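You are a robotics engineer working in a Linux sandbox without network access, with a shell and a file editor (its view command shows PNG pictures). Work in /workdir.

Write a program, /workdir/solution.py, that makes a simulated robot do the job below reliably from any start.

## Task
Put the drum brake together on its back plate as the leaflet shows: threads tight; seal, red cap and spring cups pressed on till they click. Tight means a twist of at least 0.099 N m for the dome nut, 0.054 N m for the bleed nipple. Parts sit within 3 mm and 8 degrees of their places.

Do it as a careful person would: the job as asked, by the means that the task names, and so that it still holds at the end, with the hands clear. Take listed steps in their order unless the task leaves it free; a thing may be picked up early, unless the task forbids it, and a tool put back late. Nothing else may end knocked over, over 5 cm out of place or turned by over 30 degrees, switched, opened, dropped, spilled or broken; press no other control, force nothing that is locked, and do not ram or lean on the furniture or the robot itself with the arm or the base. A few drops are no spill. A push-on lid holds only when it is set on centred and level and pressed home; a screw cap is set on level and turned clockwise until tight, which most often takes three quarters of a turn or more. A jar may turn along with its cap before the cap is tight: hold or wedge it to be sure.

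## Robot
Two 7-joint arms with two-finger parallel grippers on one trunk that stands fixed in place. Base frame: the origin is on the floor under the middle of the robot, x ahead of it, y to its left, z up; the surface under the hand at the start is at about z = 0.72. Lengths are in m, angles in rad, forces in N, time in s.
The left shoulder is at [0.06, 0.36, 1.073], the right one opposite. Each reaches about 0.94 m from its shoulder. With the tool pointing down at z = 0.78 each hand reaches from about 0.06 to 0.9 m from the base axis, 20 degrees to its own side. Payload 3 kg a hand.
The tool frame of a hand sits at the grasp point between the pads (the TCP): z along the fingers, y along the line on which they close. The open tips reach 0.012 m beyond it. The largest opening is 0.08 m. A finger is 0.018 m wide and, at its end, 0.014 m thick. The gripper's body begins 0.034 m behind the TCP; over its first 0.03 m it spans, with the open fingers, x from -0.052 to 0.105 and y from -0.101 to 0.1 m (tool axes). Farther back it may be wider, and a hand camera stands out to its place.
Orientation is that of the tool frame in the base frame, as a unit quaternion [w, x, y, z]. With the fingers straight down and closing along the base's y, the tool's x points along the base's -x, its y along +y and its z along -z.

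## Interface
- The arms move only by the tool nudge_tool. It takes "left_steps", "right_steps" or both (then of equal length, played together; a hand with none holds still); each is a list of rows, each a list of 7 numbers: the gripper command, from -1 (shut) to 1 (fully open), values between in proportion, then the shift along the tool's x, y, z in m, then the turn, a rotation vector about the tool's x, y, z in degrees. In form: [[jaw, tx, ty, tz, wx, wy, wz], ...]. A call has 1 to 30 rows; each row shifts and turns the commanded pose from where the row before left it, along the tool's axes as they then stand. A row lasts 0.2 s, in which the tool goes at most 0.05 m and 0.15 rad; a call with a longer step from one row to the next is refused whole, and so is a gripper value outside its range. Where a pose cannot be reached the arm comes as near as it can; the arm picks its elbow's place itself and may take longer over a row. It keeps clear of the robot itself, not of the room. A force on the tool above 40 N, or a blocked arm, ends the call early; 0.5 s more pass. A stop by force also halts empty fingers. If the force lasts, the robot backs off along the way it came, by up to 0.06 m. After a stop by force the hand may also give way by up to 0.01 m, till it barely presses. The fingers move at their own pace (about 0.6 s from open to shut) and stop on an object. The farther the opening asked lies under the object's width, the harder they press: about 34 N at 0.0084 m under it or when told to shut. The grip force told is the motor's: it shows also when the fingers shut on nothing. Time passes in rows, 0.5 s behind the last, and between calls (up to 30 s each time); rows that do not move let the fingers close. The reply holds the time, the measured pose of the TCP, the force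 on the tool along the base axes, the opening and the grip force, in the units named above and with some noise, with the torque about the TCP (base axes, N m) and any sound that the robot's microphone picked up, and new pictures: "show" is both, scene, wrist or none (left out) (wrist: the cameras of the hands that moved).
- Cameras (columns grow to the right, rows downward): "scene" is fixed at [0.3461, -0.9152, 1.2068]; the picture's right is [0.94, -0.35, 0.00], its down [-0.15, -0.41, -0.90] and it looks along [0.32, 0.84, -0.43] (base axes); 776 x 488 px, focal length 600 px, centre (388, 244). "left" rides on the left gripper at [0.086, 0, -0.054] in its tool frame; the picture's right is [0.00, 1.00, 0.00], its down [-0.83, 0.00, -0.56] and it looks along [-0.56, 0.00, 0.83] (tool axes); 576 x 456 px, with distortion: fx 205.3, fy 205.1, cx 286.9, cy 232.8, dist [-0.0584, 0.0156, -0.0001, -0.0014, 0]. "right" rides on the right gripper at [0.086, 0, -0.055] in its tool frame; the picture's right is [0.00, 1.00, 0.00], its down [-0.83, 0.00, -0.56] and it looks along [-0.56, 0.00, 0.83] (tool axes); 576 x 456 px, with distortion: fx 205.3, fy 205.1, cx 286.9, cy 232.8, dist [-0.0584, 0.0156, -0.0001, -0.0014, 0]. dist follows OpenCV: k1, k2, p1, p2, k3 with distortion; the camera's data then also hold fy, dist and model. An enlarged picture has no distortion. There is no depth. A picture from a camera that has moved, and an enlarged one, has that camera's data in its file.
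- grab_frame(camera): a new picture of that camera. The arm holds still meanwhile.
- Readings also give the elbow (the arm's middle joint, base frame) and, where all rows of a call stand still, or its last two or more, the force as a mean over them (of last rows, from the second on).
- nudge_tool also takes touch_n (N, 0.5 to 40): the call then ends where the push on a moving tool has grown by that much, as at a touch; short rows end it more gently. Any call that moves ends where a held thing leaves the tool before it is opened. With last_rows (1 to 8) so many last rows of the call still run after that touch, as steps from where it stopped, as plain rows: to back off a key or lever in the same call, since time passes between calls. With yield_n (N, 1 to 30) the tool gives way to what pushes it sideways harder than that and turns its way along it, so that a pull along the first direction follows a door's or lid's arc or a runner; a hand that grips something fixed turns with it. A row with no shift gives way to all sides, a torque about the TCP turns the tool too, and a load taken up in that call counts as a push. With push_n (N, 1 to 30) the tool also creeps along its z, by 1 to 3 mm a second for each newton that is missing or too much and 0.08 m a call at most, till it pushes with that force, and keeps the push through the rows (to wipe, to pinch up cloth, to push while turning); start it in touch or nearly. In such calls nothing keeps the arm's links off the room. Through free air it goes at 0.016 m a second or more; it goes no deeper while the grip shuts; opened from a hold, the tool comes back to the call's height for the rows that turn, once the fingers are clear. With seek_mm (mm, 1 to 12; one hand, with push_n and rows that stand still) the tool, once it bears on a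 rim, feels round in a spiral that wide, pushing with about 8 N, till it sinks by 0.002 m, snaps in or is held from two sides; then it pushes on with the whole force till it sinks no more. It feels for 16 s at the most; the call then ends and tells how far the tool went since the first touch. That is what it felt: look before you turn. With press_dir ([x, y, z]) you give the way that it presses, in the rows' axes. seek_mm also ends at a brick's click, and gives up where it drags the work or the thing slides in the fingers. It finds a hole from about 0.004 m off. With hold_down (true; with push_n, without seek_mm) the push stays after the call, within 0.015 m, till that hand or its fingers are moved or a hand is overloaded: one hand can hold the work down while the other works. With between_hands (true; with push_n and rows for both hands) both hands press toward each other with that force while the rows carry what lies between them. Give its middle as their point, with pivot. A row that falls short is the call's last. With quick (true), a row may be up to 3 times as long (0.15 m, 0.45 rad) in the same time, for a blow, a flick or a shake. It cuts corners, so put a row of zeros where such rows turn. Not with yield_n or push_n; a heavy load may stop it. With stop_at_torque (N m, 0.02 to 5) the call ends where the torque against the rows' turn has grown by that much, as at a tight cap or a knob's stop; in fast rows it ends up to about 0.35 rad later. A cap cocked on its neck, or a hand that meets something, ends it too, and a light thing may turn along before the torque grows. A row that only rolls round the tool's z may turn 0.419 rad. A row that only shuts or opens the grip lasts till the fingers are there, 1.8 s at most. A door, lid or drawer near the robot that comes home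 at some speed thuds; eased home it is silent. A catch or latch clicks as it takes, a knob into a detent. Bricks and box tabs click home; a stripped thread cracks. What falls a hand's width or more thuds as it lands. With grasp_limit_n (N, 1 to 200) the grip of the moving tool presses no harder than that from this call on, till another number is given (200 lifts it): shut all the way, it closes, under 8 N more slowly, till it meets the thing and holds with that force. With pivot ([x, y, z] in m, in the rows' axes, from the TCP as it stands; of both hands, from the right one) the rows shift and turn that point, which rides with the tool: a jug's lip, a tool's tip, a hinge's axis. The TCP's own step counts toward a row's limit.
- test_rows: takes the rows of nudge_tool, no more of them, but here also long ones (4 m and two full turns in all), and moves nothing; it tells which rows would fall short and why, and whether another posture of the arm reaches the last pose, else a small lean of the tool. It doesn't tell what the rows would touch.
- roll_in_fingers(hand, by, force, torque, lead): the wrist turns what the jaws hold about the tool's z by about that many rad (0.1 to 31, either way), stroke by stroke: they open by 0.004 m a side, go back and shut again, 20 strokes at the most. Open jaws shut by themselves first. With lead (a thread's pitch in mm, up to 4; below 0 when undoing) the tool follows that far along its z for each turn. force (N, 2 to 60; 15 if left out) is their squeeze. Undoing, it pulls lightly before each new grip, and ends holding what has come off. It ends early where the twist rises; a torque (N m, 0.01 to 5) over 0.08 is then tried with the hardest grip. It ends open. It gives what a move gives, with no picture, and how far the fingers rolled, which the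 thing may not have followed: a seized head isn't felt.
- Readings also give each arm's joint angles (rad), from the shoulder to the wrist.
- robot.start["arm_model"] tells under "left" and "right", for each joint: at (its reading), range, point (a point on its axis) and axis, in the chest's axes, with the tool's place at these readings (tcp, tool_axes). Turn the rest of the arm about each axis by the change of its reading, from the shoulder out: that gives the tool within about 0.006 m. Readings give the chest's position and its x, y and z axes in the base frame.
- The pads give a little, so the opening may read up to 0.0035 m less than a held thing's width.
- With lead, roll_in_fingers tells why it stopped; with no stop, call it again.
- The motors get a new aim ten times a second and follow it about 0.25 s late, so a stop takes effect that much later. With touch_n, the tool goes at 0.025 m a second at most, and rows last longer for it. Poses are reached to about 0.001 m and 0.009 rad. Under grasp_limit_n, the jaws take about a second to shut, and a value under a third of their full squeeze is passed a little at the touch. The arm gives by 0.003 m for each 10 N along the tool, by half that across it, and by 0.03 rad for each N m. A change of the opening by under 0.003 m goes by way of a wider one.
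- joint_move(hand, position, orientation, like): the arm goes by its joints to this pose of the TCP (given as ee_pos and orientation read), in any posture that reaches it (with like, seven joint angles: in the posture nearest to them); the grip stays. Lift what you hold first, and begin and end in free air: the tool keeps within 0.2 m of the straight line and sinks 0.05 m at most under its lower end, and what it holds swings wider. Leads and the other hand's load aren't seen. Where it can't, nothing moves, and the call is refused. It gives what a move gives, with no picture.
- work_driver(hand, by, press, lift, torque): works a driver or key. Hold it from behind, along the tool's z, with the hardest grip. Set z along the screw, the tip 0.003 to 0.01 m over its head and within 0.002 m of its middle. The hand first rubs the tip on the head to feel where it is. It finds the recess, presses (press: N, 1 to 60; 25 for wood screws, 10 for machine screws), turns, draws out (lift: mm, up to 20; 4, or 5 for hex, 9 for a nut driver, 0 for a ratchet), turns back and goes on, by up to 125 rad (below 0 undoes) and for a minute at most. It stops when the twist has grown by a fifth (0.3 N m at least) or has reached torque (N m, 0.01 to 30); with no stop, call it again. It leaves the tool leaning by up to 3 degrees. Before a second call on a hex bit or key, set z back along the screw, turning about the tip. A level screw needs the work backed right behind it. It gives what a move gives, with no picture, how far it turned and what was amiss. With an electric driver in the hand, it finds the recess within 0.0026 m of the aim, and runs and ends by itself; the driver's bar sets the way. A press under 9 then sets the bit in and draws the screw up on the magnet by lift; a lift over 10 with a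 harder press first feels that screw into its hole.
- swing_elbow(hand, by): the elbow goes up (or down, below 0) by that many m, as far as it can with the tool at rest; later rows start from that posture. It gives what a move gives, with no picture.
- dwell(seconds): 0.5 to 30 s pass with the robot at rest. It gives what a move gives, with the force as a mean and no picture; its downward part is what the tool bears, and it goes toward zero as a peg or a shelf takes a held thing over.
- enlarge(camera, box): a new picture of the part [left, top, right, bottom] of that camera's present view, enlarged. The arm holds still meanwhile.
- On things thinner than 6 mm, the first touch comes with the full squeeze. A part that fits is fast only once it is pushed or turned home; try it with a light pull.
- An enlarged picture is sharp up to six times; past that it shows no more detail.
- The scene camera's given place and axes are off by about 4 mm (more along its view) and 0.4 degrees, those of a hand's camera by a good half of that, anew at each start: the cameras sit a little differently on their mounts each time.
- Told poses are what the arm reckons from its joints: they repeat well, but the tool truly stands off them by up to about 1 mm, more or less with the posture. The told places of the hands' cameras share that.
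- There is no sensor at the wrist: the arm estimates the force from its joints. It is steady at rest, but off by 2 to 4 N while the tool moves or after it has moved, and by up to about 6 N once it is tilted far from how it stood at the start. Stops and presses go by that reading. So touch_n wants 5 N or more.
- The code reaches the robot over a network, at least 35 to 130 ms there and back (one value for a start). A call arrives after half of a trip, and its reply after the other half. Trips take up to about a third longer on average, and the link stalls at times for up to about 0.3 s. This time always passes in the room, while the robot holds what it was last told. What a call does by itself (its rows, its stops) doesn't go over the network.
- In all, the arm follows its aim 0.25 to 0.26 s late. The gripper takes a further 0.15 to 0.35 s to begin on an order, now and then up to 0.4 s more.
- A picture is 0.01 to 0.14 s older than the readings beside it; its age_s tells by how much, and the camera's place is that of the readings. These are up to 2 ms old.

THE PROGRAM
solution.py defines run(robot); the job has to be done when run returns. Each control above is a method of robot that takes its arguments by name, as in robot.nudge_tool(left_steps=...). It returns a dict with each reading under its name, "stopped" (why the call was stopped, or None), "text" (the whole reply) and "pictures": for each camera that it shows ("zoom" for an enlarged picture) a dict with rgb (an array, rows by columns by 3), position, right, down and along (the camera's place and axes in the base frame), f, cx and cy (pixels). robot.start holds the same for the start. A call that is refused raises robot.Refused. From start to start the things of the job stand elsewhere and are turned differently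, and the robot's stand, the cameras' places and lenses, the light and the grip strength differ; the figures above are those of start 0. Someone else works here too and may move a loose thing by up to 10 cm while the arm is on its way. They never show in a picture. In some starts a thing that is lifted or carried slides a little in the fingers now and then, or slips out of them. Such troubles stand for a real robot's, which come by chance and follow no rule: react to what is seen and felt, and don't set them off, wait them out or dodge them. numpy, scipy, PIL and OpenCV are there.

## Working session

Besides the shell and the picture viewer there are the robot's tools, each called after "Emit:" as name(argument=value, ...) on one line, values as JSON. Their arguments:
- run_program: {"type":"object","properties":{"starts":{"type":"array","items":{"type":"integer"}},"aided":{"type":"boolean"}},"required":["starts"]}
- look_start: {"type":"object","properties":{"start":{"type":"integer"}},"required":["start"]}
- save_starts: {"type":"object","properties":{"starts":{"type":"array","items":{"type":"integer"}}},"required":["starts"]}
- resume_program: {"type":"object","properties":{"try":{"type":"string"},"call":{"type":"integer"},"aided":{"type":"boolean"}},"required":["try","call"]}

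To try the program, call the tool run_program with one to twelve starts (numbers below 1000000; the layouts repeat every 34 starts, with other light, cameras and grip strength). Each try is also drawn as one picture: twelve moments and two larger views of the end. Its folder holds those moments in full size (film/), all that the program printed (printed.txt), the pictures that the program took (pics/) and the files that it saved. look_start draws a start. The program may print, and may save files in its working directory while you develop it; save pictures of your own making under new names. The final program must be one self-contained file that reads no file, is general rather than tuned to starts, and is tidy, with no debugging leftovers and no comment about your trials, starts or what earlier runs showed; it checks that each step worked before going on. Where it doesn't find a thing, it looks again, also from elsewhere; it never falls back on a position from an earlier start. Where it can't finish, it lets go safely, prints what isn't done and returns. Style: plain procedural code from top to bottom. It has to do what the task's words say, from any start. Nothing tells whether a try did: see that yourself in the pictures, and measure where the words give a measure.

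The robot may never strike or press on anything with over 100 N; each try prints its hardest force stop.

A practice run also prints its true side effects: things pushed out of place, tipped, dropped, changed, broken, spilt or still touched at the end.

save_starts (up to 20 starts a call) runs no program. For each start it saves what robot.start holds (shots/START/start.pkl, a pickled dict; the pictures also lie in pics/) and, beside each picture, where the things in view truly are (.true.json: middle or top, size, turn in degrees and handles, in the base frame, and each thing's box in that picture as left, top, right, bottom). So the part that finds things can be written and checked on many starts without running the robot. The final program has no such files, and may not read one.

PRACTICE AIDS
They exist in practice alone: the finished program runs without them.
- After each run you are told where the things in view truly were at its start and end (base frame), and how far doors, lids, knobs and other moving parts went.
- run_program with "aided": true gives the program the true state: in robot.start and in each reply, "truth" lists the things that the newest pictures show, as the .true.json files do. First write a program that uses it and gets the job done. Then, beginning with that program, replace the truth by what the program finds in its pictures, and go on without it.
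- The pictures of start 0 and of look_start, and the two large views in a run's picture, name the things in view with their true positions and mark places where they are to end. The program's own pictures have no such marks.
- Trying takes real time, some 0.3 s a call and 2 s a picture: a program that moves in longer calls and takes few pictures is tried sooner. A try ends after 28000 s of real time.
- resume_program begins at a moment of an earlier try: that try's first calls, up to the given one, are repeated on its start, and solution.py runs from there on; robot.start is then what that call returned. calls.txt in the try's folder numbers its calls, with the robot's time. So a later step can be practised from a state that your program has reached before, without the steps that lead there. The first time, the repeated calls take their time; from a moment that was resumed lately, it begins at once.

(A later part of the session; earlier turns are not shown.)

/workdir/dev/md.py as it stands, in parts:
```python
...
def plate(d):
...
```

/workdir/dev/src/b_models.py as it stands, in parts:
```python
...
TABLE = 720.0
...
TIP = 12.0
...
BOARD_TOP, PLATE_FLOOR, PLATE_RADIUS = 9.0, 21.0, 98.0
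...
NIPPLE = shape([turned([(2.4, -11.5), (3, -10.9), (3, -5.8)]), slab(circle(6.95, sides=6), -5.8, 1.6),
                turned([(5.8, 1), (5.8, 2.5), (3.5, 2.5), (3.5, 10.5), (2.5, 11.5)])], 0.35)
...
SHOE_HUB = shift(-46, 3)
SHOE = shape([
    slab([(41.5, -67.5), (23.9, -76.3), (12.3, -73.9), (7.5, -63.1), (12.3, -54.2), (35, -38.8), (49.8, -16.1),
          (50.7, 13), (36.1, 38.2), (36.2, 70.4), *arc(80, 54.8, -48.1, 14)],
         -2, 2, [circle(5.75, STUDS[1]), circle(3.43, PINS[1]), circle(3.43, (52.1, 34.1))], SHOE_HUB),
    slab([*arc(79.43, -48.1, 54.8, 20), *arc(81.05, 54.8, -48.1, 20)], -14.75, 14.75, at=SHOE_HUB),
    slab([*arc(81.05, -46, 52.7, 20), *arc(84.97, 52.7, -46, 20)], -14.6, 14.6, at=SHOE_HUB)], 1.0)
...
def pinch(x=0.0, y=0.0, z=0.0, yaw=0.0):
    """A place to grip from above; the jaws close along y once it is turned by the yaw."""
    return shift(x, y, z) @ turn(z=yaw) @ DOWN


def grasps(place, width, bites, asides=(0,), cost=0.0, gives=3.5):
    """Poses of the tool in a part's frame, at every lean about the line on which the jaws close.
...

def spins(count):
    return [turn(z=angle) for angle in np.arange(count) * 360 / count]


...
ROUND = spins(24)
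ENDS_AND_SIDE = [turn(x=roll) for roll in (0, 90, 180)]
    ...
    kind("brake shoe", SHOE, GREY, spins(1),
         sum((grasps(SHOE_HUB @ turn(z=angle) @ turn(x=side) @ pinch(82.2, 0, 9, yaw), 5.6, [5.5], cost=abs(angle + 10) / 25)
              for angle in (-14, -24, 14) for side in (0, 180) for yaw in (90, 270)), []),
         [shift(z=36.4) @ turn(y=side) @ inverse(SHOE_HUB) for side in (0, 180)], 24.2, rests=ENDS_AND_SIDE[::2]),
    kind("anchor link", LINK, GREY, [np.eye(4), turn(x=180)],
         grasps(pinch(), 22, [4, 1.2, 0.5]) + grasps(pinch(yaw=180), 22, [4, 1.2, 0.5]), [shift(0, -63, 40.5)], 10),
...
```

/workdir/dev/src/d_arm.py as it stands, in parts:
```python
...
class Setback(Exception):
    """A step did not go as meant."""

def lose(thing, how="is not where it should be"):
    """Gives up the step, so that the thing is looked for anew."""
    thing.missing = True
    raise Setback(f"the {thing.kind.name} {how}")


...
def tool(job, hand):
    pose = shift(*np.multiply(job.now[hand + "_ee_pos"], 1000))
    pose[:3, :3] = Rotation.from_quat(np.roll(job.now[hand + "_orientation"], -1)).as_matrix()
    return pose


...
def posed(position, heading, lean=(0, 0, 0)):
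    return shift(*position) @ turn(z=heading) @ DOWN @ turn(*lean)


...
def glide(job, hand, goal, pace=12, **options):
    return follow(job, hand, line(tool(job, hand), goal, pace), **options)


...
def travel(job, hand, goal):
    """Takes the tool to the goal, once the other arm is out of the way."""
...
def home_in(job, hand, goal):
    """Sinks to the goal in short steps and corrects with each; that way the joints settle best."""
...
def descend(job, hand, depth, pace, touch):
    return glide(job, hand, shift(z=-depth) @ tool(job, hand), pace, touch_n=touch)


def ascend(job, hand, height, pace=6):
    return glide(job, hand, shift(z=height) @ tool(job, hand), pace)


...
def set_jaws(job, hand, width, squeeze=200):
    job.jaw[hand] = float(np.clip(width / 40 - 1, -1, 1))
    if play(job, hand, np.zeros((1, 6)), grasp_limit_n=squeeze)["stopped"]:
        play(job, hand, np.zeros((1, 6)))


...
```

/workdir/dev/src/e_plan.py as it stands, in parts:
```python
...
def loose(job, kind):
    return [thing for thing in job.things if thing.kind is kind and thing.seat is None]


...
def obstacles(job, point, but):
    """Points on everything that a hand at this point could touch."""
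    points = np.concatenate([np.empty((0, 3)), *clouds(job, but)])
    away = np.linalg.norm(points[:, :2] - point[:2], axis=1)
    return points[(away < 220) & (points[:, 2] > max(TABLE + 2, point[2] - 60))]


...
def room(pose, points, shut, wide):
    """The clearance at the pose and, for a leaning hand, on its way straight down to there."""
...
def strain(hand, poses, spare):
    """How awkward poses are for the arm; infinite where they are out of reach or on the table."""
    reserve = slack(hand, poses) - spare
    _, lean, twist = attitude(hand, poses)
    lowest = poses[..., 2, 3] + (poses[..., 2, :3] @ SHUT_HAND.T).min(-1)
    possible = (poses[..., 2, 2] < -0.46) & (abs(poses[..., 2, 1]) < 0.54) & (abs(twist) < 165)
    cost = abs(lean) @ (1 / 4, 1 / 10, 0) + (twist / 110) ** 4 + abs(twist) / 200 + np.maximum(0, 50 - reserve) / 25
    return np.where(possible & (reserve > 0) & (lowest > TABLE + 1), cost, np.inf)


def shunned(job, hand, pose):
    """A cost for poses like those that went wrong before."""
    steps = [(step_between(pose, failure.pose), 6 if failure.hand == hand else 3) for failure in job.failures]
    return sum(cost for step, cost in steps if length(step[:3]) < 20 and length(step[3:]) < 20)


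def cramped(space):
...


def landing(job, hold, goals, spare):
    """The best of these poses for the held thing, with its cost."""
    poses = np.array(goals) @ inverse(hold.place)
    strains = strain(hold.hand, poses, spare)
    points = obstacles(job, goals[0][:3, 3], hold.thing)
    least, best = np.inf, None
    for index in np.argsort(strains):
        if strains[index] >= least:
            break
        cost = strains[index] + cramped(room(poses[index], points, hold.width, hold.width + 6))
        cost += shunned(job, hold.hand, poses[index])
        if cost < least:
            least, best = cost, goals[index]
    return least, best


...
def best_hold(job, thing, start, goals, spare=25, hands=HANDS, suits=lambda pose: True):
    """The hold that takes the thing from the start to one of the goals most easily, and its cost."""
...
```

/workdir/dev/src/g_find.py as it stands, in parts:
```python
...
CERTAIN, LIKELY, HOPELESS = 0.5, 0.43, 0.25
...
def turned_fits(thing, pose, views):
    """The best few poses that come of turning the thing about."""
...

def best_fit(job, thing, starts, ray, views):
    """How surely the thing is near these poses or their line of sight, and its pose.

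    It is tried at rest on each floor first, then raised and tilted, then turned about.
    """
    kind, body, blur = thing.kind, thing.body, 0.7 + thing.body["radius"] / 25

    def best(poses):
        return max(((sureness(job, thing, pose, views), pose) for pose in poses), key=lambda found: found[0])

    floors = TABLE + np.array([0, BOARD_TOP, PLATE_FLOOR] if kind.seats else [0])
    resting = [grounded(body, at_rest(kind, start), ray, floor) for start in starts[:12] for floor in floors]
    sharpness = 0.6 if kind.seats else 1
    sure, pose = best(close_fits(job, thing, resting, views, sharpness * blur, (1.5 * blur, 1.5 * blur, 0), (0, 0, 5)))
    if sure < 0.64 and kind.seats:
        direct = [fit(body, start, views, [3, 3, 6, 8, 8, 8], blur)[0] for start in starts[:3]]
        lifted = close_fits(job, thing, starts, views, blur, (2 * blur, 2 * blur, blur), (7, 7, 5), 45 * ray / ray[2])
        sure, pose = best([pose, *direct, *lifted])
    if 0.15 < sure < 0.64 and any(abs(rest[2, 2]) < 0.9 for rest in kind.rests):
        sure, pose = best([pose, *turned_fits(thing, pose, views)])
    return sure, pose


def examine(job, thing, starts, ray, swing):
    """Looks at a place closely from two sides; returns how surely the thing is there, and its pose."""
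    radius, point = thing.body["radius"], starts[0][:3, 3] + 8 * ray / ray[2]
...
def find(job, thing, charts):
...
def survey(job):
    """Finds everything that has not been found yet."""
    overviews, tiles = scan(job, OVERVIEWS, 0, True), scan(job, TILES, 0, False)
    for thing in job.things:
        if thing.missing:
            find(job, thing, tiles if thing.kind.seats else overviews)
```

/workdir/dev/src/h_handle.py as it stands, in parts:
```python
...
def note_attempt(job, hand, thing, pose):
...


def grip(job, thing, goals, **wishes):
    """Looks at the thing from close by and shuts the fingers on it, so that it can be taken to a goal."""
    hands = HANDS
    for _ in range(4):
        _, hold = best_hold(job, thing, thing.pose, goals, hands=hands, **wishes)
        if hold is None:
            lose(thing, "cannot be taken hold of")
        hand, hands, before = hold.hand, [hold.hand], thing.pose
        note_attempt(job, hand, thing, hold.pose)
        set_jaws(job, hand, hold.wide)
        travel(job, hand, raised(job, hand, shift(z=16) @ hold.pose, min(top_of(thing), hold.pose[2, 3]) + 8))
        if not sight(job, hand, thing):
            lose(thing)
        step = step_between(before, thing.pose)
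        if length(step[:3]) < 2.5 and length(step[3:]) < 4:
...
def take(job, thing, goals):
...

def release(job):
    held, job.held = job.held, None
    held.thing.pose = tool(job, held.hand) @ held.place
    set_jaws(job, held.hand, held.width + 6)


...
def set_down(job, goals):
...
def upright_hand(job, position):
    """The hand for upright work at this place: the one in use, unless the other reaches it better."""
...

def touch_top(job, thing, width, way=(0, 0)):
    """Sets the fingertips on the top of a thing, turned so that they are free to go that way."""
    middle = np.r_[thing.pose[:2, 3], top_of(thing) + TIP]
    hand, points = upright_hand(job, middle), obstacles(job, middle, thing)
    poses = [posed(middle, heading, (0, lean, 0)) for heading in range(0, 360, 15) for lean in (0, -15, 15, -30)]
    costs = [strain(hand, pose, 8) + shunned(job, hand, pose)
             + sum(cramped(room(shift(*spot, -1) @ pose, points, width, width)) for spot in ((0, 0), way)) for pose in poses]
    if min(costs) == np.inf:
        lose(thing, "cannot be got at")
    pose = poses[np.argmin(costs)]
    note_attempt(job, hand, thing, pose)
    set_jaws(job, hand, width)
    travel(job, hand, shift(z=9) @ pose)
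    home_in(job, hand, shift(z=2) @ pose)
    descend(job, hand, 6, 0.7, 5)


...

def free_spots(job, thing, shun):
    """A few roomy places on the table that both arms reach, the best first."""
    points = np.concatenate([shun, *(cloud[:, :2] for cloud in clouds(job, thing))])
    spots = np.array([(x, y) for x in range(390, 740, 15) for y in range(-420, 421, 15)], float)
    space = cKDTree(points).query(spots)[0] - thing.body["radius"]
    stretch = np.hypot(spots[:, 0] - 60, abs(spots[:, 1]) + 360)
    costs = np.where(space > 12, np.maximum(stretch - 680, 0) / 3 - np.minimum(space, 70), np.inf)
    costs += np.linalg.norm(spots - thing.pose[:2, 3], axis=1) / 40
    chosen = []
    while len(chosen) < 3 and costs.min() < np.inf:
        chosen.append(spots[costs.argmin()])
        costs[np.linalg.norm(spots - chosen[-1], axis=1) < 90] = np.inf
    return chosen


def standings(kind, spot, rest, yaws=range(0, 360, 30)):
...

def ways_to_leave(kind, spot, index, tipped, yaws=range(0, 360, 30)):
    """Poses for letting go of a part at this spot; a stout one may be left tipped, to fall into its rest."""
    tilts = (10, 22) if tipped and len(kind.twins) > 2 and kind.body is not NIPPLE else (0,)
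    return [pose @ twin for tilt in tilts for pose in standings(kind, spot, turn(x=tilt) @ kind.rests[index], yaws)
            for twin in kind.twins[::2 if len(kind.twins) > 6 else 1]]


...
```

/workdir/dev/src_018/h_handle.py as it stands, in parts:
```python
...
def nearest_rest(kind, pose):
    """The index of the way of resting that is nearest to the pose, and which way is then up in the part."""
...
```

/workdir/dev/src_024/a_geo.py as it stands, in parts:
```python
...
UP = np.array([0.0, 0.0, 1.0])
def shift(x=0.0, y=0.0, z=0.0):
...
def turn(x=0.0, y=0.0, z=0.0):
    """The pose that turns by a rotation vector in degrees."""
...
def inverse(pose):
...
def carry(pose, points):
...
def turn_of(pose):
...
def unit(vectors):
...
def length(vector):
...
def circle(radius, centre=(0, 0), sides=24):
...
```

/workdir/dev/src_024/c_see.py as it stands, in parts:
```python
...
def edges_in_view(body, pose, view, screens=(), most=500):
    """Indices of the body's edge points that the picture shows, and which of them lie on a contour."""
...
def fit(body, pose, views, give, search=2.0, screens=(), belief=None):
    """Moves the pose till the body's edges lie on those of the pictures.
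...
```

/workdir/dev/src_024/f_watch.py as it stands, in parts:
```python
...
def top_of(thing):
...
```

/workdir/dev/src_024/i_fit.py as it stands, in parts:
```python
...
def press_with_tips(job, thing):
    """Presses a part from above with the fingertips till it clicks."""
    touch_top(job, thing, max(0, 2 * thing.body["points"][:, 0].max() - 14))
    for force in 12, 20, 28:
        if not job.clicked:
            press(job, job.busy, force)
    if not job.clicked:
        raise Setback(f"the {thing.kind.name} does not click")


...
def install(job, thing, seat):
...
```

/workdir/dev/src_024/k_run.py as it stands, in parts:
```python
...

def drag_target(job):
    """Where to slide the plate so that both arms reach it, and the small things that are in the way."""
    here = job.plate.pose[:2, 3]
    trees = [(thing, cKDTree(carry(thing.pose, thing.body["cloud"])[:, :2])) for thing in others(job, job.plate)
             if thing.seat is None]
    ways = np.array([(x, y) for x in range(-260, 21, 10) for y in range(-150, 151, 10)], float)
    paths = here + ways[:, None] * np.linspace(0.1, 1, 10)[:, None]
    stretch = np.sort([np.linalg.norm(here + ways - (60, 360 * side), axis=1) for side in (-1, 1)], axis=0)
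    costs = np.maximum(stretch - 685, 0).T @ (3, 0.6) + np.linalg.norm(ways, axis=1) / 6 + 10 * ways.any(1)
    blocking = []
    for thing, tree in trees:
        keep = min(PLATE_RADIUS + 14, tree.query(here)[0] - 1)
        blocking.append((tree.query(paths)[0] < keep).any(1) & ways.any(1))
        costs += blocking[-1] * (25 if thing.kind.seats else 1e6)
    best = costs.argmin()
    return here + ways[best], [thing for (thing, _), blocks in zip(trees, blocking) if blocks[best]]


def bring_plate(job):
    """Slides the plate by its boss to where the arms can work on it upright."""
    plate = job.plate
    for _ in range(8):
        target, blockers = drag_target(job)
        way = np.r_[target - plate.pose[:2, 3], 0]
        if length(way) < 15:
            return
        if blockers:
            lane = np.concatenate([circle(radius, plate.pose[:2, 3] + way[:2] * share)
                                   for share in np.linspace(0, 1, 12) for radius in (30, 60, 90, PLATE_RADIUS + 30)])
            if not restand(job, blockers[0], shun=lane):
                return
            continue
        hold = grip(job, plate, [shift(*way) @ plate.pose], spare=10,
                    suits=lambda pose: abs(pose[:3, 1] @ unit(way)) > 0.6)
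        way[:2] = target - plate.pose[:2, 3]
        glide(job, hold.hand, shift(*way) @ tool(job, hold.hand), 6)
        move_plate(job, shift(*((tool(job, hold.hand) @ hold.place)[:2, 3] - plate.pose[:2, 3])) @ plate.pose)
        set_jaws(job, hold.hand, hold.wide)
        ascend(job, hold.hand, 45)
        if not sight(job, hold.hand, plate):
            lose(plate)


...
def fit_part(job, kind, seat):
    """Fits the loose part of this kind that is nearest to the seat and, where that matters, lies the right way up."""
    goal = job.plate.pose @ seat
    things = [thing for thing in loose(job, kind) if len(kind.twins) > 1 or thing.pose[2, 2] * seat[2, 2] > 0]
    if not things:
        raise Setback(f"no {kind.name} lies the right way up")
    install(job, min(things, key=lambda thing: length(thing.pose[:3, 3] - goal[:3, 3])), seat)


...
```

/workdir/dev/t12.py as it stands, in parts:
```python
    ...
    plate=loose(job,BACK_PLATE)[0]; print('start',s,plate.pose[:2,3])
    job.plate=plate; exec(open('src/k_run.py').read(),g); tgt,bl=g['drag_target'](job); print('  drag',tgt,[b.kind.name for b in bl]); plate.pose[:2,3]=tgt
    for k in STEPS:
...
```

```bash
cd /workdir/dev; cat d0.txt d1.txt | sort | cut -c1-230; python3 - <<'EOF'
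def sub(f,a,b):
    s=open('src/'+f).read(); assert s.count(a)==1,(f,a,s.count(a)); open('src/'+f,'w').write(s.replace(a,b))
# end for end
sub('g_find.py','''        sure, pose = best([pose, *turned_fits(thing, pose, views)])
    return sure, pose
''','''        sure, pose = best([pose, *turned_fits(thing, pose, views)])
    if sure > HOPELESS and len(kind.twins) == len(ROUND):
        flipped = best(fit(body, pose @ turn(x=180) @ shift(z=z), views, [3, 3, 3, 8, 8, 8], 1.3)[0] for z in (-2, 0, 2))
        return max((sure, pose), flipped, key=lambda found: evidence(body, *found, views))
    return sure, pose
''')
sub('g_find.py','''def best_fit(''','''def evidence(body, sure, pose, views):
    """The length of edge that is met beyond chance; it tells which end of a round part is up."""
    return (sure - 0.33) * sum(len(edges_in_view(body, pose, view, most=3000)[0]) for view in views)


def best_fit(''')
# shoe
sub('b_models.py','''         sum((grasps(SHOE_HUB @ turn(z=angle) @ turn(x=side) @ pinch(82.2, 0, 9, yaw), 5.6, [5.5], cost=abs(angle + 10) / 25)
              for angle in (-14, -24, 14) for side in (0, 180) for yaw in (90, 270)), []),
         [shift(z=36.4) @ turn(y=side) @ inverse(SHOE_HUB) for side in (0, 180)], 24.2, rests=ENDS_AND_SIDE[::2]),
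''','''         shoe_grasps(), [shift(z=36.4) @ turn(y=side) @ inverse(SHOE_HUB) for side in (0, 180)], 24.2,
         rests=[turn(y=roll) for roll in (0, 90, 180)]),
''')
sub('b_models.py','''def spins(count):''','''def shoe_grasps():
    """Grasps across the lining, and across the web for when the shoe stands on its lining."""
    lining = [grasps(SHOE_HUB @ turn(z=angle) @ turn(x=side) @ pinch(82.2, 0, 9, yaw), 5.6, [5.5], cost=cost)
              for angle, cost in ((-14, 0.2), (-24, 0.6), (14, 1), (-39, 5), (32, 5), (46, 6))
              for side in (0, 180) for yaw in (90, 270)]
    web = [grasps(SHOE_HUB @ shift(*spot) @ turn(x=side), 4, [4], cost=6)
           for spot in ((20, -63), (41, 50), (38, -43)) for side in (90, 270)]
    return sum(lining + web, [])


def spins(count):''')
sub('e_plan.py','abs(poses[..., 2, 1]) < 0.54','abs(poses[..., 2, 1]) < 0.69')
sub('e_plan.py','''    points = obstacles(job, goals[0][:3, 3], hold.thing)
    least''','''    points = np.empty((0, 3)) if hold.thing is job.plate else obstacles(job, goals[0][:3, 3], hold.thing)
    least''')
sub('d_arm.py','''def lose(thing''','''class Cornered(Setback):
    """The fingers have no way to a thing."""


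def lose(thing''')
sub('h_handle.py','''            lose(thing, "cannot be taken hold of")''','''            raise Cornered(f"the {thing.kind.name} cannot be taken hold of")''')
sub('h_handle.py','''        lose(thing, "cannot be got at")''','''        raise Cornered(f"the {thing.kind.name} cannot be got at")''')
sub('h_handle.py','''    release(job)
    ascend(job, hand, 30)
''','''    release(job)
    glide(job, hand, tool(job, hand) @ shift(z=-16), 4)
    ascend(job, hand, 16)
''')
s=open('src/h_handle.py').read()
a=s.index('def touch_top'); b=s.index('def free_spots')
s=s[:a]+'''def touch_top(job, thing, top, width, way=(0, 0)):
    """Sets the fingertips on a point on top of a thing, turned so that they are free to go that way."""
    middle = top + TIP * UP
    hand, points = upright_hand(job, middle), obstacles(job, middle, thing)
    poses = [posed(middle, heading, (0, lean, 0)) for heading in range(0, 360, 15) for lean in (0, -15, 15, -30)]
    costs = [strain(hand, pose, 8) + shunned(job, hand, pose)
             + sum(cramped(room(shift(*spot, -1) @ pose, points, width, width)) for spot in ((0, 0), way)) for pose in poses]
    if min(costs) == np.inf:
        raise Cornered(f"the {thing.kind.name} cannot be got at")
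    pose = poses[np.argmin(costs)]
    note_attempt(job, hand, thing, pose)
    set_jaws(job, hand, width)
    travel(job, hand, shift(z=9) @ pose)
    home_in(job, hand, shift(z=2) @ pose)
    descend(job, hand, 6, 0.7, 5)


def draw_out(job, thing):
    """Drags a thing that lies too close to something toward free space, or else slides the plate away from it."""
    here, cloud = thing.pose[:2, 3], carry(thing.pose, thing.body["cloud"])
    points = obstacles(job, thing.pose[:3, 3], thing)
    walls = cKDTree(np.r_[points[points[:, 2] > thing.pose[2, 3] - 3, :2], [here + (200, 0)]])
    way = max(circle(24), key=lambda way: walls.query(here + np.outer((0.3, 0.6, 1), way))[0].sum() - way[0] / 4)
    top = cloud[np.argmax(cloud[:, 2] - np.linalg.norm(cloud[:, :2] - here, axis=1) / 20)]
    try:
        touch_top(job, thing, top, 0, way)
        glide(job, job.busy, shift(*way) @ tool(job, job.busy), 1.5)
        ascend(job, job.busy, 20, 3)
        thing.pose = shift(*way * 0.7) @ thing.pose
    except Cornered:
        if thing.pose[2, 3] > TABLE + PLATE_FLOOR or length(here - job.plate.pose[:2, 3]) > PLATE_RADIUS + 30:
            lose(thing, "cannot be got at")
        bring_plate(job, here, PLATE_RADIUS + 50)
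    thing.missing = True
    find(job, thing, [])


'''+s[b:]
a=s.index('def ways_to_leave')
s=s[:a]+'''def ways_to_leave(kind, spot, index, present, yaws=range(0, 360, 30)):
    """Poses for letting go of a part at this spot; a stout one may be left tipped toward its present rest, to fall over."""
    tilts = (0,)
    if index != present and kind.body is SHOE:
        tilts = (0, 22) if index == 1 else (25, 48)
    elif index != present and len(kind.twins) > 2 and kind.body is not NIPPLE:
        tilts = (10, 22)
    axis = unit(turn_of(kind.rests[index + np.sign(present - index)] @ inverse(kind.rests[index])))
    return [pose @ twin for tilt in tilts for pose in standings(kind, spot, turn(*axis * tilt) @ kind.rests[index], yaws)
            for twin in kind.twins[::2 if len(kind.twins) > 6 else 1]]


def onward_cost(job, thing, start, goals, index, wanted):
    """The cost of getting the thing from this rest to a goal, or else to the next rest toward the wanted one."""
    cost, _ = best_hold(job, thing, start, goals)
    if cost == np.inf and index != wanted:
        places = ways_to_leave(thing.kind, start[:2, 3], index + np.sign(wanted - index), index)
        cost = 40 + best_hold(job, thing, start, places)[0]
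    return cost


def restand(job, thing, goals=(), limit=np.inf, shun=np.empty((0, 2))):
    """Moves the thing to a free spot, from where a goal costs less than the limit; tells whether there was one."""
    kind = thing.kind
    present = nearest_rest(kind, thing.pose)[0]
    wanted = nearest_rest(kind, goals[0])[0] if goals else present if kind.body is SHOE else 0
    rests = range(wanted, present + 1) or range(wanted, present - 1, -1)
    for index, spot in product(rests, free_spots(job, thing, shun)):
        places = ways_to_leave(kind, spot, index, present)
        if goals and best_hold(job, thing, thing.pose, places)[1]:
            costs = np.array([onward_cost(job, thing, start, goals, index, wanted)
                              for start in standings(kind, spot, kind.rests[index])])
            places = ways_to_leave(kind, spot, index, present, 30 * np.flatnonzero(costs < min(limit, costs.min() + 4)))
        if places and best_hold(job, thing, thing.pose, places)[1]:
            take(job, thing, places)
            set_down(job, places)
            return True
    return False


def fetch(job, thing, goals):
    """Picks the thing up so that it can go to a goal, after setting it down in handier ways if need be."""
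    for _ in range(6):
        try:
            cost, _ = best_hold(job, thing, thing.pose, goals)
            if cost < 14 or not restand(job, thing, goals, cost - 2):
                return take(job, thing, goals)
        except Cornered:
            draw_out(job, thing)
    lose(thing, "does not come to lie handily")
'''
open('src/h_handle.py','w').write(s)
sub('i_fit.py','touch_top(job, thing, max(0,','touch_top(job, thing, np.r_[thing.pose[:2, 3], top_of(thing)], max(0,')
sub('k_run.py','''def drag_target(job):
    """Where to slide the plate so that both arms reach it, and the small things that are in the way."""''','''def drag_target(job, point, distance):
    """Where to slide the plate so that both arms reach it, that far from a point, and the parts that are in the way."""''')
sub('k_run.py','''    blocking = []
''','''    costs += 3 * np.maximum(distance - np.linalg.norm(here + ways - point, axis=1), 0)
    blocking = []
''')
sub('k_run.py','''def bring_plate(job):
    """Slides the plate by its boss to where the arms can work on it upright."""''','''def bring_plate(job, point=(0, 0), distance=0):
    """Slides the plate by its boss to where the arms can work on it upright, at least that far from a point."""''')
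sub('k_run.py','drag_target(job)\n','drag_target(job, point, distance)\n')
sub('k_run.py','''    things = [thing for thing in loose(job, kind) if len(kind.twins) > 1 or thing.pose[2, 2] * seat[2, 2] > 0]
    if not things:
        raise Setback(f"no {kind.name} lies the right way up")
    install(job, min(things, key=lambda thing: length(thing.pose[:3, 3] - goal[:3, 3])), seat)
''','''    facing = 1000 * seat[2, 2] * (kind.body is SHOE)
    install(job, min(loose(job, kind), key=lambda thing: length((thing.pose - goal)[:3, 3]) - facing * thing.pose[2, 2]), seat)
''')
sub('k_run.py','''    for thing in job.things:
        if thing.missing and thing.pose is not None:
            find(job, thing, [])
            if thing is job.plate:
                bring_plate(job)
''','''    for thing in job.things:
        if thing.missing and thing.pose is not None:
            if not find(job, thing, []):
                bring_plate(job, job.plate.pose[:2, 3], 125)
                lose(thing, "is nowhere to be seen, but may have lain under the plate")
            if thing is job.plate:
                bring_plate(job)
''')
EOF
grep -n 'find(' src/*.py
```

```text
102 175 hub seal [494  -1 729] n1 rank 0 1.65 fl720 up[-0.1 -0.1 -1. ] top 1.65 6s | exam 0.77 [494.  -1. 729.] [-0.1 -0.1 -1. ]
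102 426 bleed nipple [ 521 -121  726] n1 rank 0 0.96 fl720 up[ 0.  1. -0.] top 0.96 7s | exam 0.55 [ 521. -121.  726.] [ 0.  1. -0.]
102 660 brake shoe [632  50 748] n2 rank 0 2.32 fl720 up[-0.1  0.   1. ] top 2.32 68s | exam 0.74 [632.  50. 748.] [-0.1  0.   1. ]
102 711 brake shoe [ 628 -113  784] n2 rank 0 2.08 fl741 up[-0.9 -0.   0.4] top 2.08 89s | exam 0.72 [ 628. -113.  783.] [-0.9 -0.   0.4] | n17 rank 0 2.19 fl720 up[-0.9  0.   0.4] top 2.19 92s | exam 0.72 [ 628. -113.  783.] [-0.
106 174 wheel cylinder [ 273 -352  733] n2 rank 99  top 1.14 64s | n17 rank 99  top 1.09 63s
106 296 bleed nipple [ 515 -166  726] n1 rank 3 0.78 fl720 up[ 0.1 -0.   1. ] top 0.81 5s | exam 0.63 [ 515. -167.  726.] [-0.  1. -0.]
src/g_find.py:345:def find(job, thing, charts):
src/g_find.py:364:            find(job, thing, tiles if thing.kind.seats else overviews)
src/h_handle.py:142:    find(job, thing, [])
src/k_run.py:83:            if not find(job, thing, []):
```

```bash
cd /workdir/dev; ps aux | grep -v grep | grep python; echo ---; cat d0.txt d1.txt; echo ---; cat h0.txt h1.txt; wc -l src/*
```

```text
---
102 175 hub seal [494  -1 729] n1 rank 0 1.65 fl720 up[-0.1 -0.1 -1. ] top 1.65 6s | exam 0.77 [494.  -1. 729.] [-0.1 -0.1 -1. ]
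102 660 brake shoe [632  50 748] n2 rank 0 2.32 fl720 up[-0.1  0.   1. ] top 2.32 68s | exam 0.74 [632.  50. 748.] [-0.1  0.   1. ]
106 174 wheel cylinder [ 273 -352  733] n2 rank 99  top 1.14 64s | n17 rank 99  top 1.09 63s
106 608 brake shoe [522  86 735] n1 rank 0 2.03 fl720 up[-0.  0.  1.] top 2.03 45s | exam 0.69 [521.  86. 734.] [-0. -0.  1.]
110 247 wheel cylinder [ 559 -121  751] n1 rank 0 2.09 fl720 up[-0. -0.  1.] top 2.09 8s | exam 0.70 [ 559. -121.  751.] [-0. -0.  1.]
102 426 bleed nipple [ 521 -121  726] n1 rank 0 0.96 fl720 up[ 0.  1. -0.] top 0.96 7s | exam 0.55 [ 521. -121.  726.] [ 0.  1. -0.]
102 711 brake shoe [ 628 -113  784] n2 rank 0 2.08 fl741 up[-0.9 -0.   0.4] top 2.08 89s | exam 0.72 [ 628. -113.  783.] [-0.9 -0.   0.4] | n17 rank 0 2.19 fl720 up[-0.9  0.   0.4] top 2.19 92s | exam 0.72 [ 628. -113.  783.] [-0.9 -0.   0.4]
106 296 bleed nipple [ 515 -166  726] n1 rank 3 0.78 fl720 up[ 0.1 -0.   1. ] top 0.81 5s | exam 0.63 [ 515. -167.  726.] [-0.  1. -0.]
---
ok  20:1 160 spring was 0.53 now 0.67 e 0.9 3s [ 487. -205.  727.] [-0. -0.  1.]
BAD 20:17 294 nut was 0.30 now 0.49 e 0.4 11s [ 648. -216.  728.] [ 0.4  0.9 -0. ]
ok  20:17 322 nut was 0.21 now 0.58 e 0.3 6s [ 648. -216.  728.] [ 0.4  0.9 -0. ]
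ok  20:18 187 spring was 0.52 now 0.52 e 0.4 8s [ 556. -123.  726.] [ 0.1 -1.  -0. ]
ok  20:18 243 cup was 0.50 now 0.51 e 1.4 8s [ 596. -281.  739.] [ 0. -0.  1.]
ok  20:18 286 nut was 0.52 now 0.59 e 1.8 10s [ 618. -111.  728.] [-0.  1. -0.]
ok  20:2 195 spring was 0.48 now 0.69 e 0.6 2s [524. -82. 726.] [ 0. -0.  1.]
ok  20:2 286 nut was 0.35 now 0.72 e 0.8 10s [593. -84. 728.] [ 0. -0.  1.]
ok  20:4 160 spring was 0.54 now 0.59 e 1.2 8s [681. -71. 727.] [-0.  0.  1.]
ok  20:4 262 nipple was 0.55 now 0.57 e 0.7 11s [ 574. -333.  740.] [ 0. -0.  1.]
ok  20:5 167 spring was 0.53 now 0.55 e 1.1 8s [ 803. -333.  726.] [ 0. -0.  1.]
ok  20:5 311 nipple was 0.55 now 0.60 e 0.6 11s [ 547. -135.  740.] [ 0. -0.  1.]
ok  20:7 108 link was 0.54 now 0.56 e 0.4 7s [ 605. -383.  741.] [ 0. -0.  1.]
ok  20:7 183 spring was 0.51 now 0.52 e 0.6 8s [ 695. -293.  736.] [ 0.1 -0.   1. ]
ok  20:7 233 cup was 0.54 now 0.56 e 0.4 9s [ 545. -393.  739.] [0. 0. 1.]
ok  20:7 263 nut was 0.53 now 0.54 e 1.7 12s [ 741. -459.  730.] [0. 0. 1.]
ok  20:7 279 nut was 0.54 now 0.56 e 1.4 11s [ 741. -460.  729.] [ 0. -0.  1.]
ok  21:5 82 strut was 0.57 now 0.57 e 0.5 11s [502. 266. 739.] [0. 0. 1.]
ok  21:7 99 spring was 0.55 now 0.55 e 0.7 8s [ 694. -293.  735.] [0. 0. 1.]
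ok  22:37 82 strut was 0.56 now 0.56 e 0.3 10s [648. 457. 733.] [ 0. -0.  1.]
ok  22:45 89 strut was 0.60 now 0.60 e 1.9 10s [619. 138. 740.] [0.  0.9 0.5]
ok  22:46 114 cup was 0.55 now 0.54 e 0.6 8s [ 571. -392.  739.] [-0.  0.  1.]
ok  22:51 131 nut was 0.54 now 0.54 e 0.8 11s [ 717. -183.  727.] [ 0.  1. -0.]
ok  22:53 83 strut was 0.54 now 0.54 e 1.2 10s [452. 405. 729.] [0.  0.9 0.4]
BAD 24:102 666 shoe was 0.47 now 0.47 e 8.4 7s [619.  45. 748.] [-0.1  0.1  1. ]
BAD 24:102 750 shoe was 0.30 now 0.35 e 42.8 8s [ 627. -119.  742.] [-0.1  0.1  1. ]
BAD 24:102 810 shoe was 0.27 now 0.29 e 59.3 8s [663. -86. 745.] [-0.1  0.   1. ]
BAD 24:106 319 nipple was 0.36 now 0.36 e 1.3 6s [ 515. -167.  727.] [ 0.  1. -0.]
BAD 24:106 341 nipple was 0.31 now 0.36 e 1.2 6s [ 515. -167.  727.] [-0.  1.  0.]
ok  24:106 382 nipple was 0.52 now 0.52 e 0.5 12s [ 515. -167.  726.] [-0.  1. -0.]
ok  24:106 407 nipple was 0.54 now 0.54 e 0.6 11s [ 515. -166.  726.] [-0.  1. -0.]
ok  24:110 322 nipple was 0.53 now 0.53 e 0.5 10s [667. -59. 726.] [ 0.  1. -0.]
ok  24:37 82 strut was 0.57 now 0.57 e 0.3 8s [648. 456. 733.] [0.  0.1 1. ]
ok  24:45 298 strut was 0.34 now 0.61 e 1.8 10s [619. 138. 740.] [0.  0.9 0.5]
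BAD 24:46 142 nut was 0.50 now 0.50 e 1.7 8s [ 670. -250.  739.] [ 0. -0.  1.]
ok  24:46 268 nipple was 0.50 now 0.50 e 0.6 10s [ 657. -147.  731.] [ 0. -0.  1.]
ok  24:53 83 strut was 0.54 now 0.54 e 1.3 9s [453. 405. 729.] [0.  0.9 0.4]
ok  20:1 171 spring was 0.53 now 0.65 e 0.6 2s [ 488. -204.  727.] [-0.  0.  1.]
ok  20:17 308 nut was 0.33 now 0.55 e 0.3 11s [ 648. -216.  728.] [ 0.4  0.9 -0. ]
ok  20:18 114 strut was 0.59 now 0.61 e 0.3 10s [755. 106. 733.] [0.  0.2 1. ]
ok  20:18 228 cup was 0.54 now 0.55 e 1.6 9s [ 596. -282.  740.] [ 0. -0.  1.]
ok  20:18 272 nut was 0.49 now 0.61 e 1.4 10s [ 618. -111.  727.] [-0.  1. -0.]
BAD 20:2 135 cylinder was 0.20 now 0.23 e 2.0 8s [ 529. -458.  742.] [-0.1 -0.   1. ]
ok  20:2 223 cap was 0.31 now 0.76 e 0.7 6s [ 523. -386.  727.] [-0. -0.  1.]
ok  20:2 300 nut was 0.00 now 0.67 e 1.2 10s [ 644. -117.  729.] [ 0. -0.  1.]
BAD 20:4 175 spring was 0.48 now 0.48 e 1.3 8s [681. -71. 727.] [0.1 0.  1. ]
ok  20:5 113 strut was 0.58 now 0.58 e 0.3 10s [502. 266. 739.] [0. 0. 1.]
ok  20:5 270 cup was 0.40 now 0.55 e 0.4 7s [ 545. -231.  739.] [0. 0. 1.]
ok  20:7 54 board was 0.52 now 0.55 e 2.0 3s [ 604. -299.  721.] [0. 0. 1.]
ok  20:7 123 strut was 0.40 now 0.65 e 1.0 4s [513. 133. 739.] [-0.   1.  -0.2]
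ok  20:7 202 spring was 0.54 now 0.56 e 1.5 8s [ 695. -293.  735.] [0.1 0.  1. ]
ok  20:7 238 cup was 0.54 now 0.56 e 0.4 8s [ 545. -331.  739.] [0. 0. 1.]
BAD 20:7 274 nut was 0.00 now 0.46 e 1.9 11s [ 741. -460.  730.] [-0.  0.  1.]
ok  20:7 284 nut was 0.26 now 0.58 e 1.1 10s [ 741. -459.  729.] [-0.  0.  1.]
ok  21:7 55 board was 0.54 now 0.53 e 1.7 3s [ 604. -300.  721.] [-0.  0.  1.]
ok  22:35 146 nut was 0.54 now 0.54 e 1.2 12s [ 672. -149.  738.] [-0. -0.  1.]
ok  22:44 124 cup was 0.54 now 0.55 e 0.6 8s [ 545. -182.  739.] [0. 0. 1.]
ok  22:46 82 strut was 0.60 now 0.60 e 0.6 11s [625. 175. 748.] [-0. -0.  1.]
ok  22:51 116 cup was 0.50 now 0.50 e 1.0 8s [ 596. -382.  739.] [ 0. -0.  1.]
ok  22:51 136 nut was 0.55 now 0.55 e 0.6 11s [ 648. -216.  728.] [ 0.4  0.9 -0. ]
ok  24:102 442 nipple was 0.55 now 0.55 e 0.1 10s [ 521. -121.  726.] [ 0.  1. -0.]
BAD 24:102 726 shoe was 0.30 now 0.30 e 48.6 8s [ 628. -118.  736.] [-0.1  0.   1. ]
BAD 24:102 757 shoe was 0.28 now 0.28 e 72.1 7s [669. -74. 740.] [-0.2 -0.  -1. ]
ok  24:106 308 nipple was 0.53 now 0.52 e 0.7 11s [ 515. -167.  726.] [-0.  1. -0.]
ok  24:106 329 nipple was 0.52 now 0.52 e 0.7 11s [ 516. -166.  725.] [-0.  1. -0.]
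BAD 24:106 351 nipple was 0.49 now 0.49 e 0.6 11s [ 516. -167.  726.] [ 0.  1. -0.]
BAD 24:106 396 nipple was 0.31 now 0.32 e 1.4 7s [ 515. -167.  726.] [ 0.  1. -0.]
BAD 24:106 671 shoe was 0.23 now 0.23 e 45.2 7s [636.  58. 739.] [-0.2 -0.1 -1. ]
BAD 24:110 348 nipple was 0.48 now 0.48 e 0.6 6s [664. -58. 725.] [ 0.8  0.5 -0. ]
ok  24:45 90 strut was 0.00 now 0.59 e 1.7 10s [619. 138. 739.] [0.  0.9 0.5]
ok  24:45 391 cup was 0.54 now 0.54 e 1.0 9s [ 646. -392.  739.] [-0.  0.  1.]
ok  24:46 260 nut was 0.53 now 0.53 e 1.7 11s [ 670. -250.  738.] [0. 0. 1.]
ok  24:52 143 nut was 0.53 now 0.53 e 1.0 9s [ 617. -111.  727.] [ 0.  1. -0.]
ok  24:53 104 spring was 0.54 now 0.71 e 0.3 2s [698. 214. 727.] [-0.  0.  1.]
  173 src/a_geo.py
  172 src/b_models.py
  147 src/c_see.py
  236 src/d_arm.py
  143 src/e_plan.py
  159 src/f_watch.py
  364 src/g_find.py
  213 src/h_handle.py
  138 src/i_fit.py
  121 src/k_run.py
 1866 total
```

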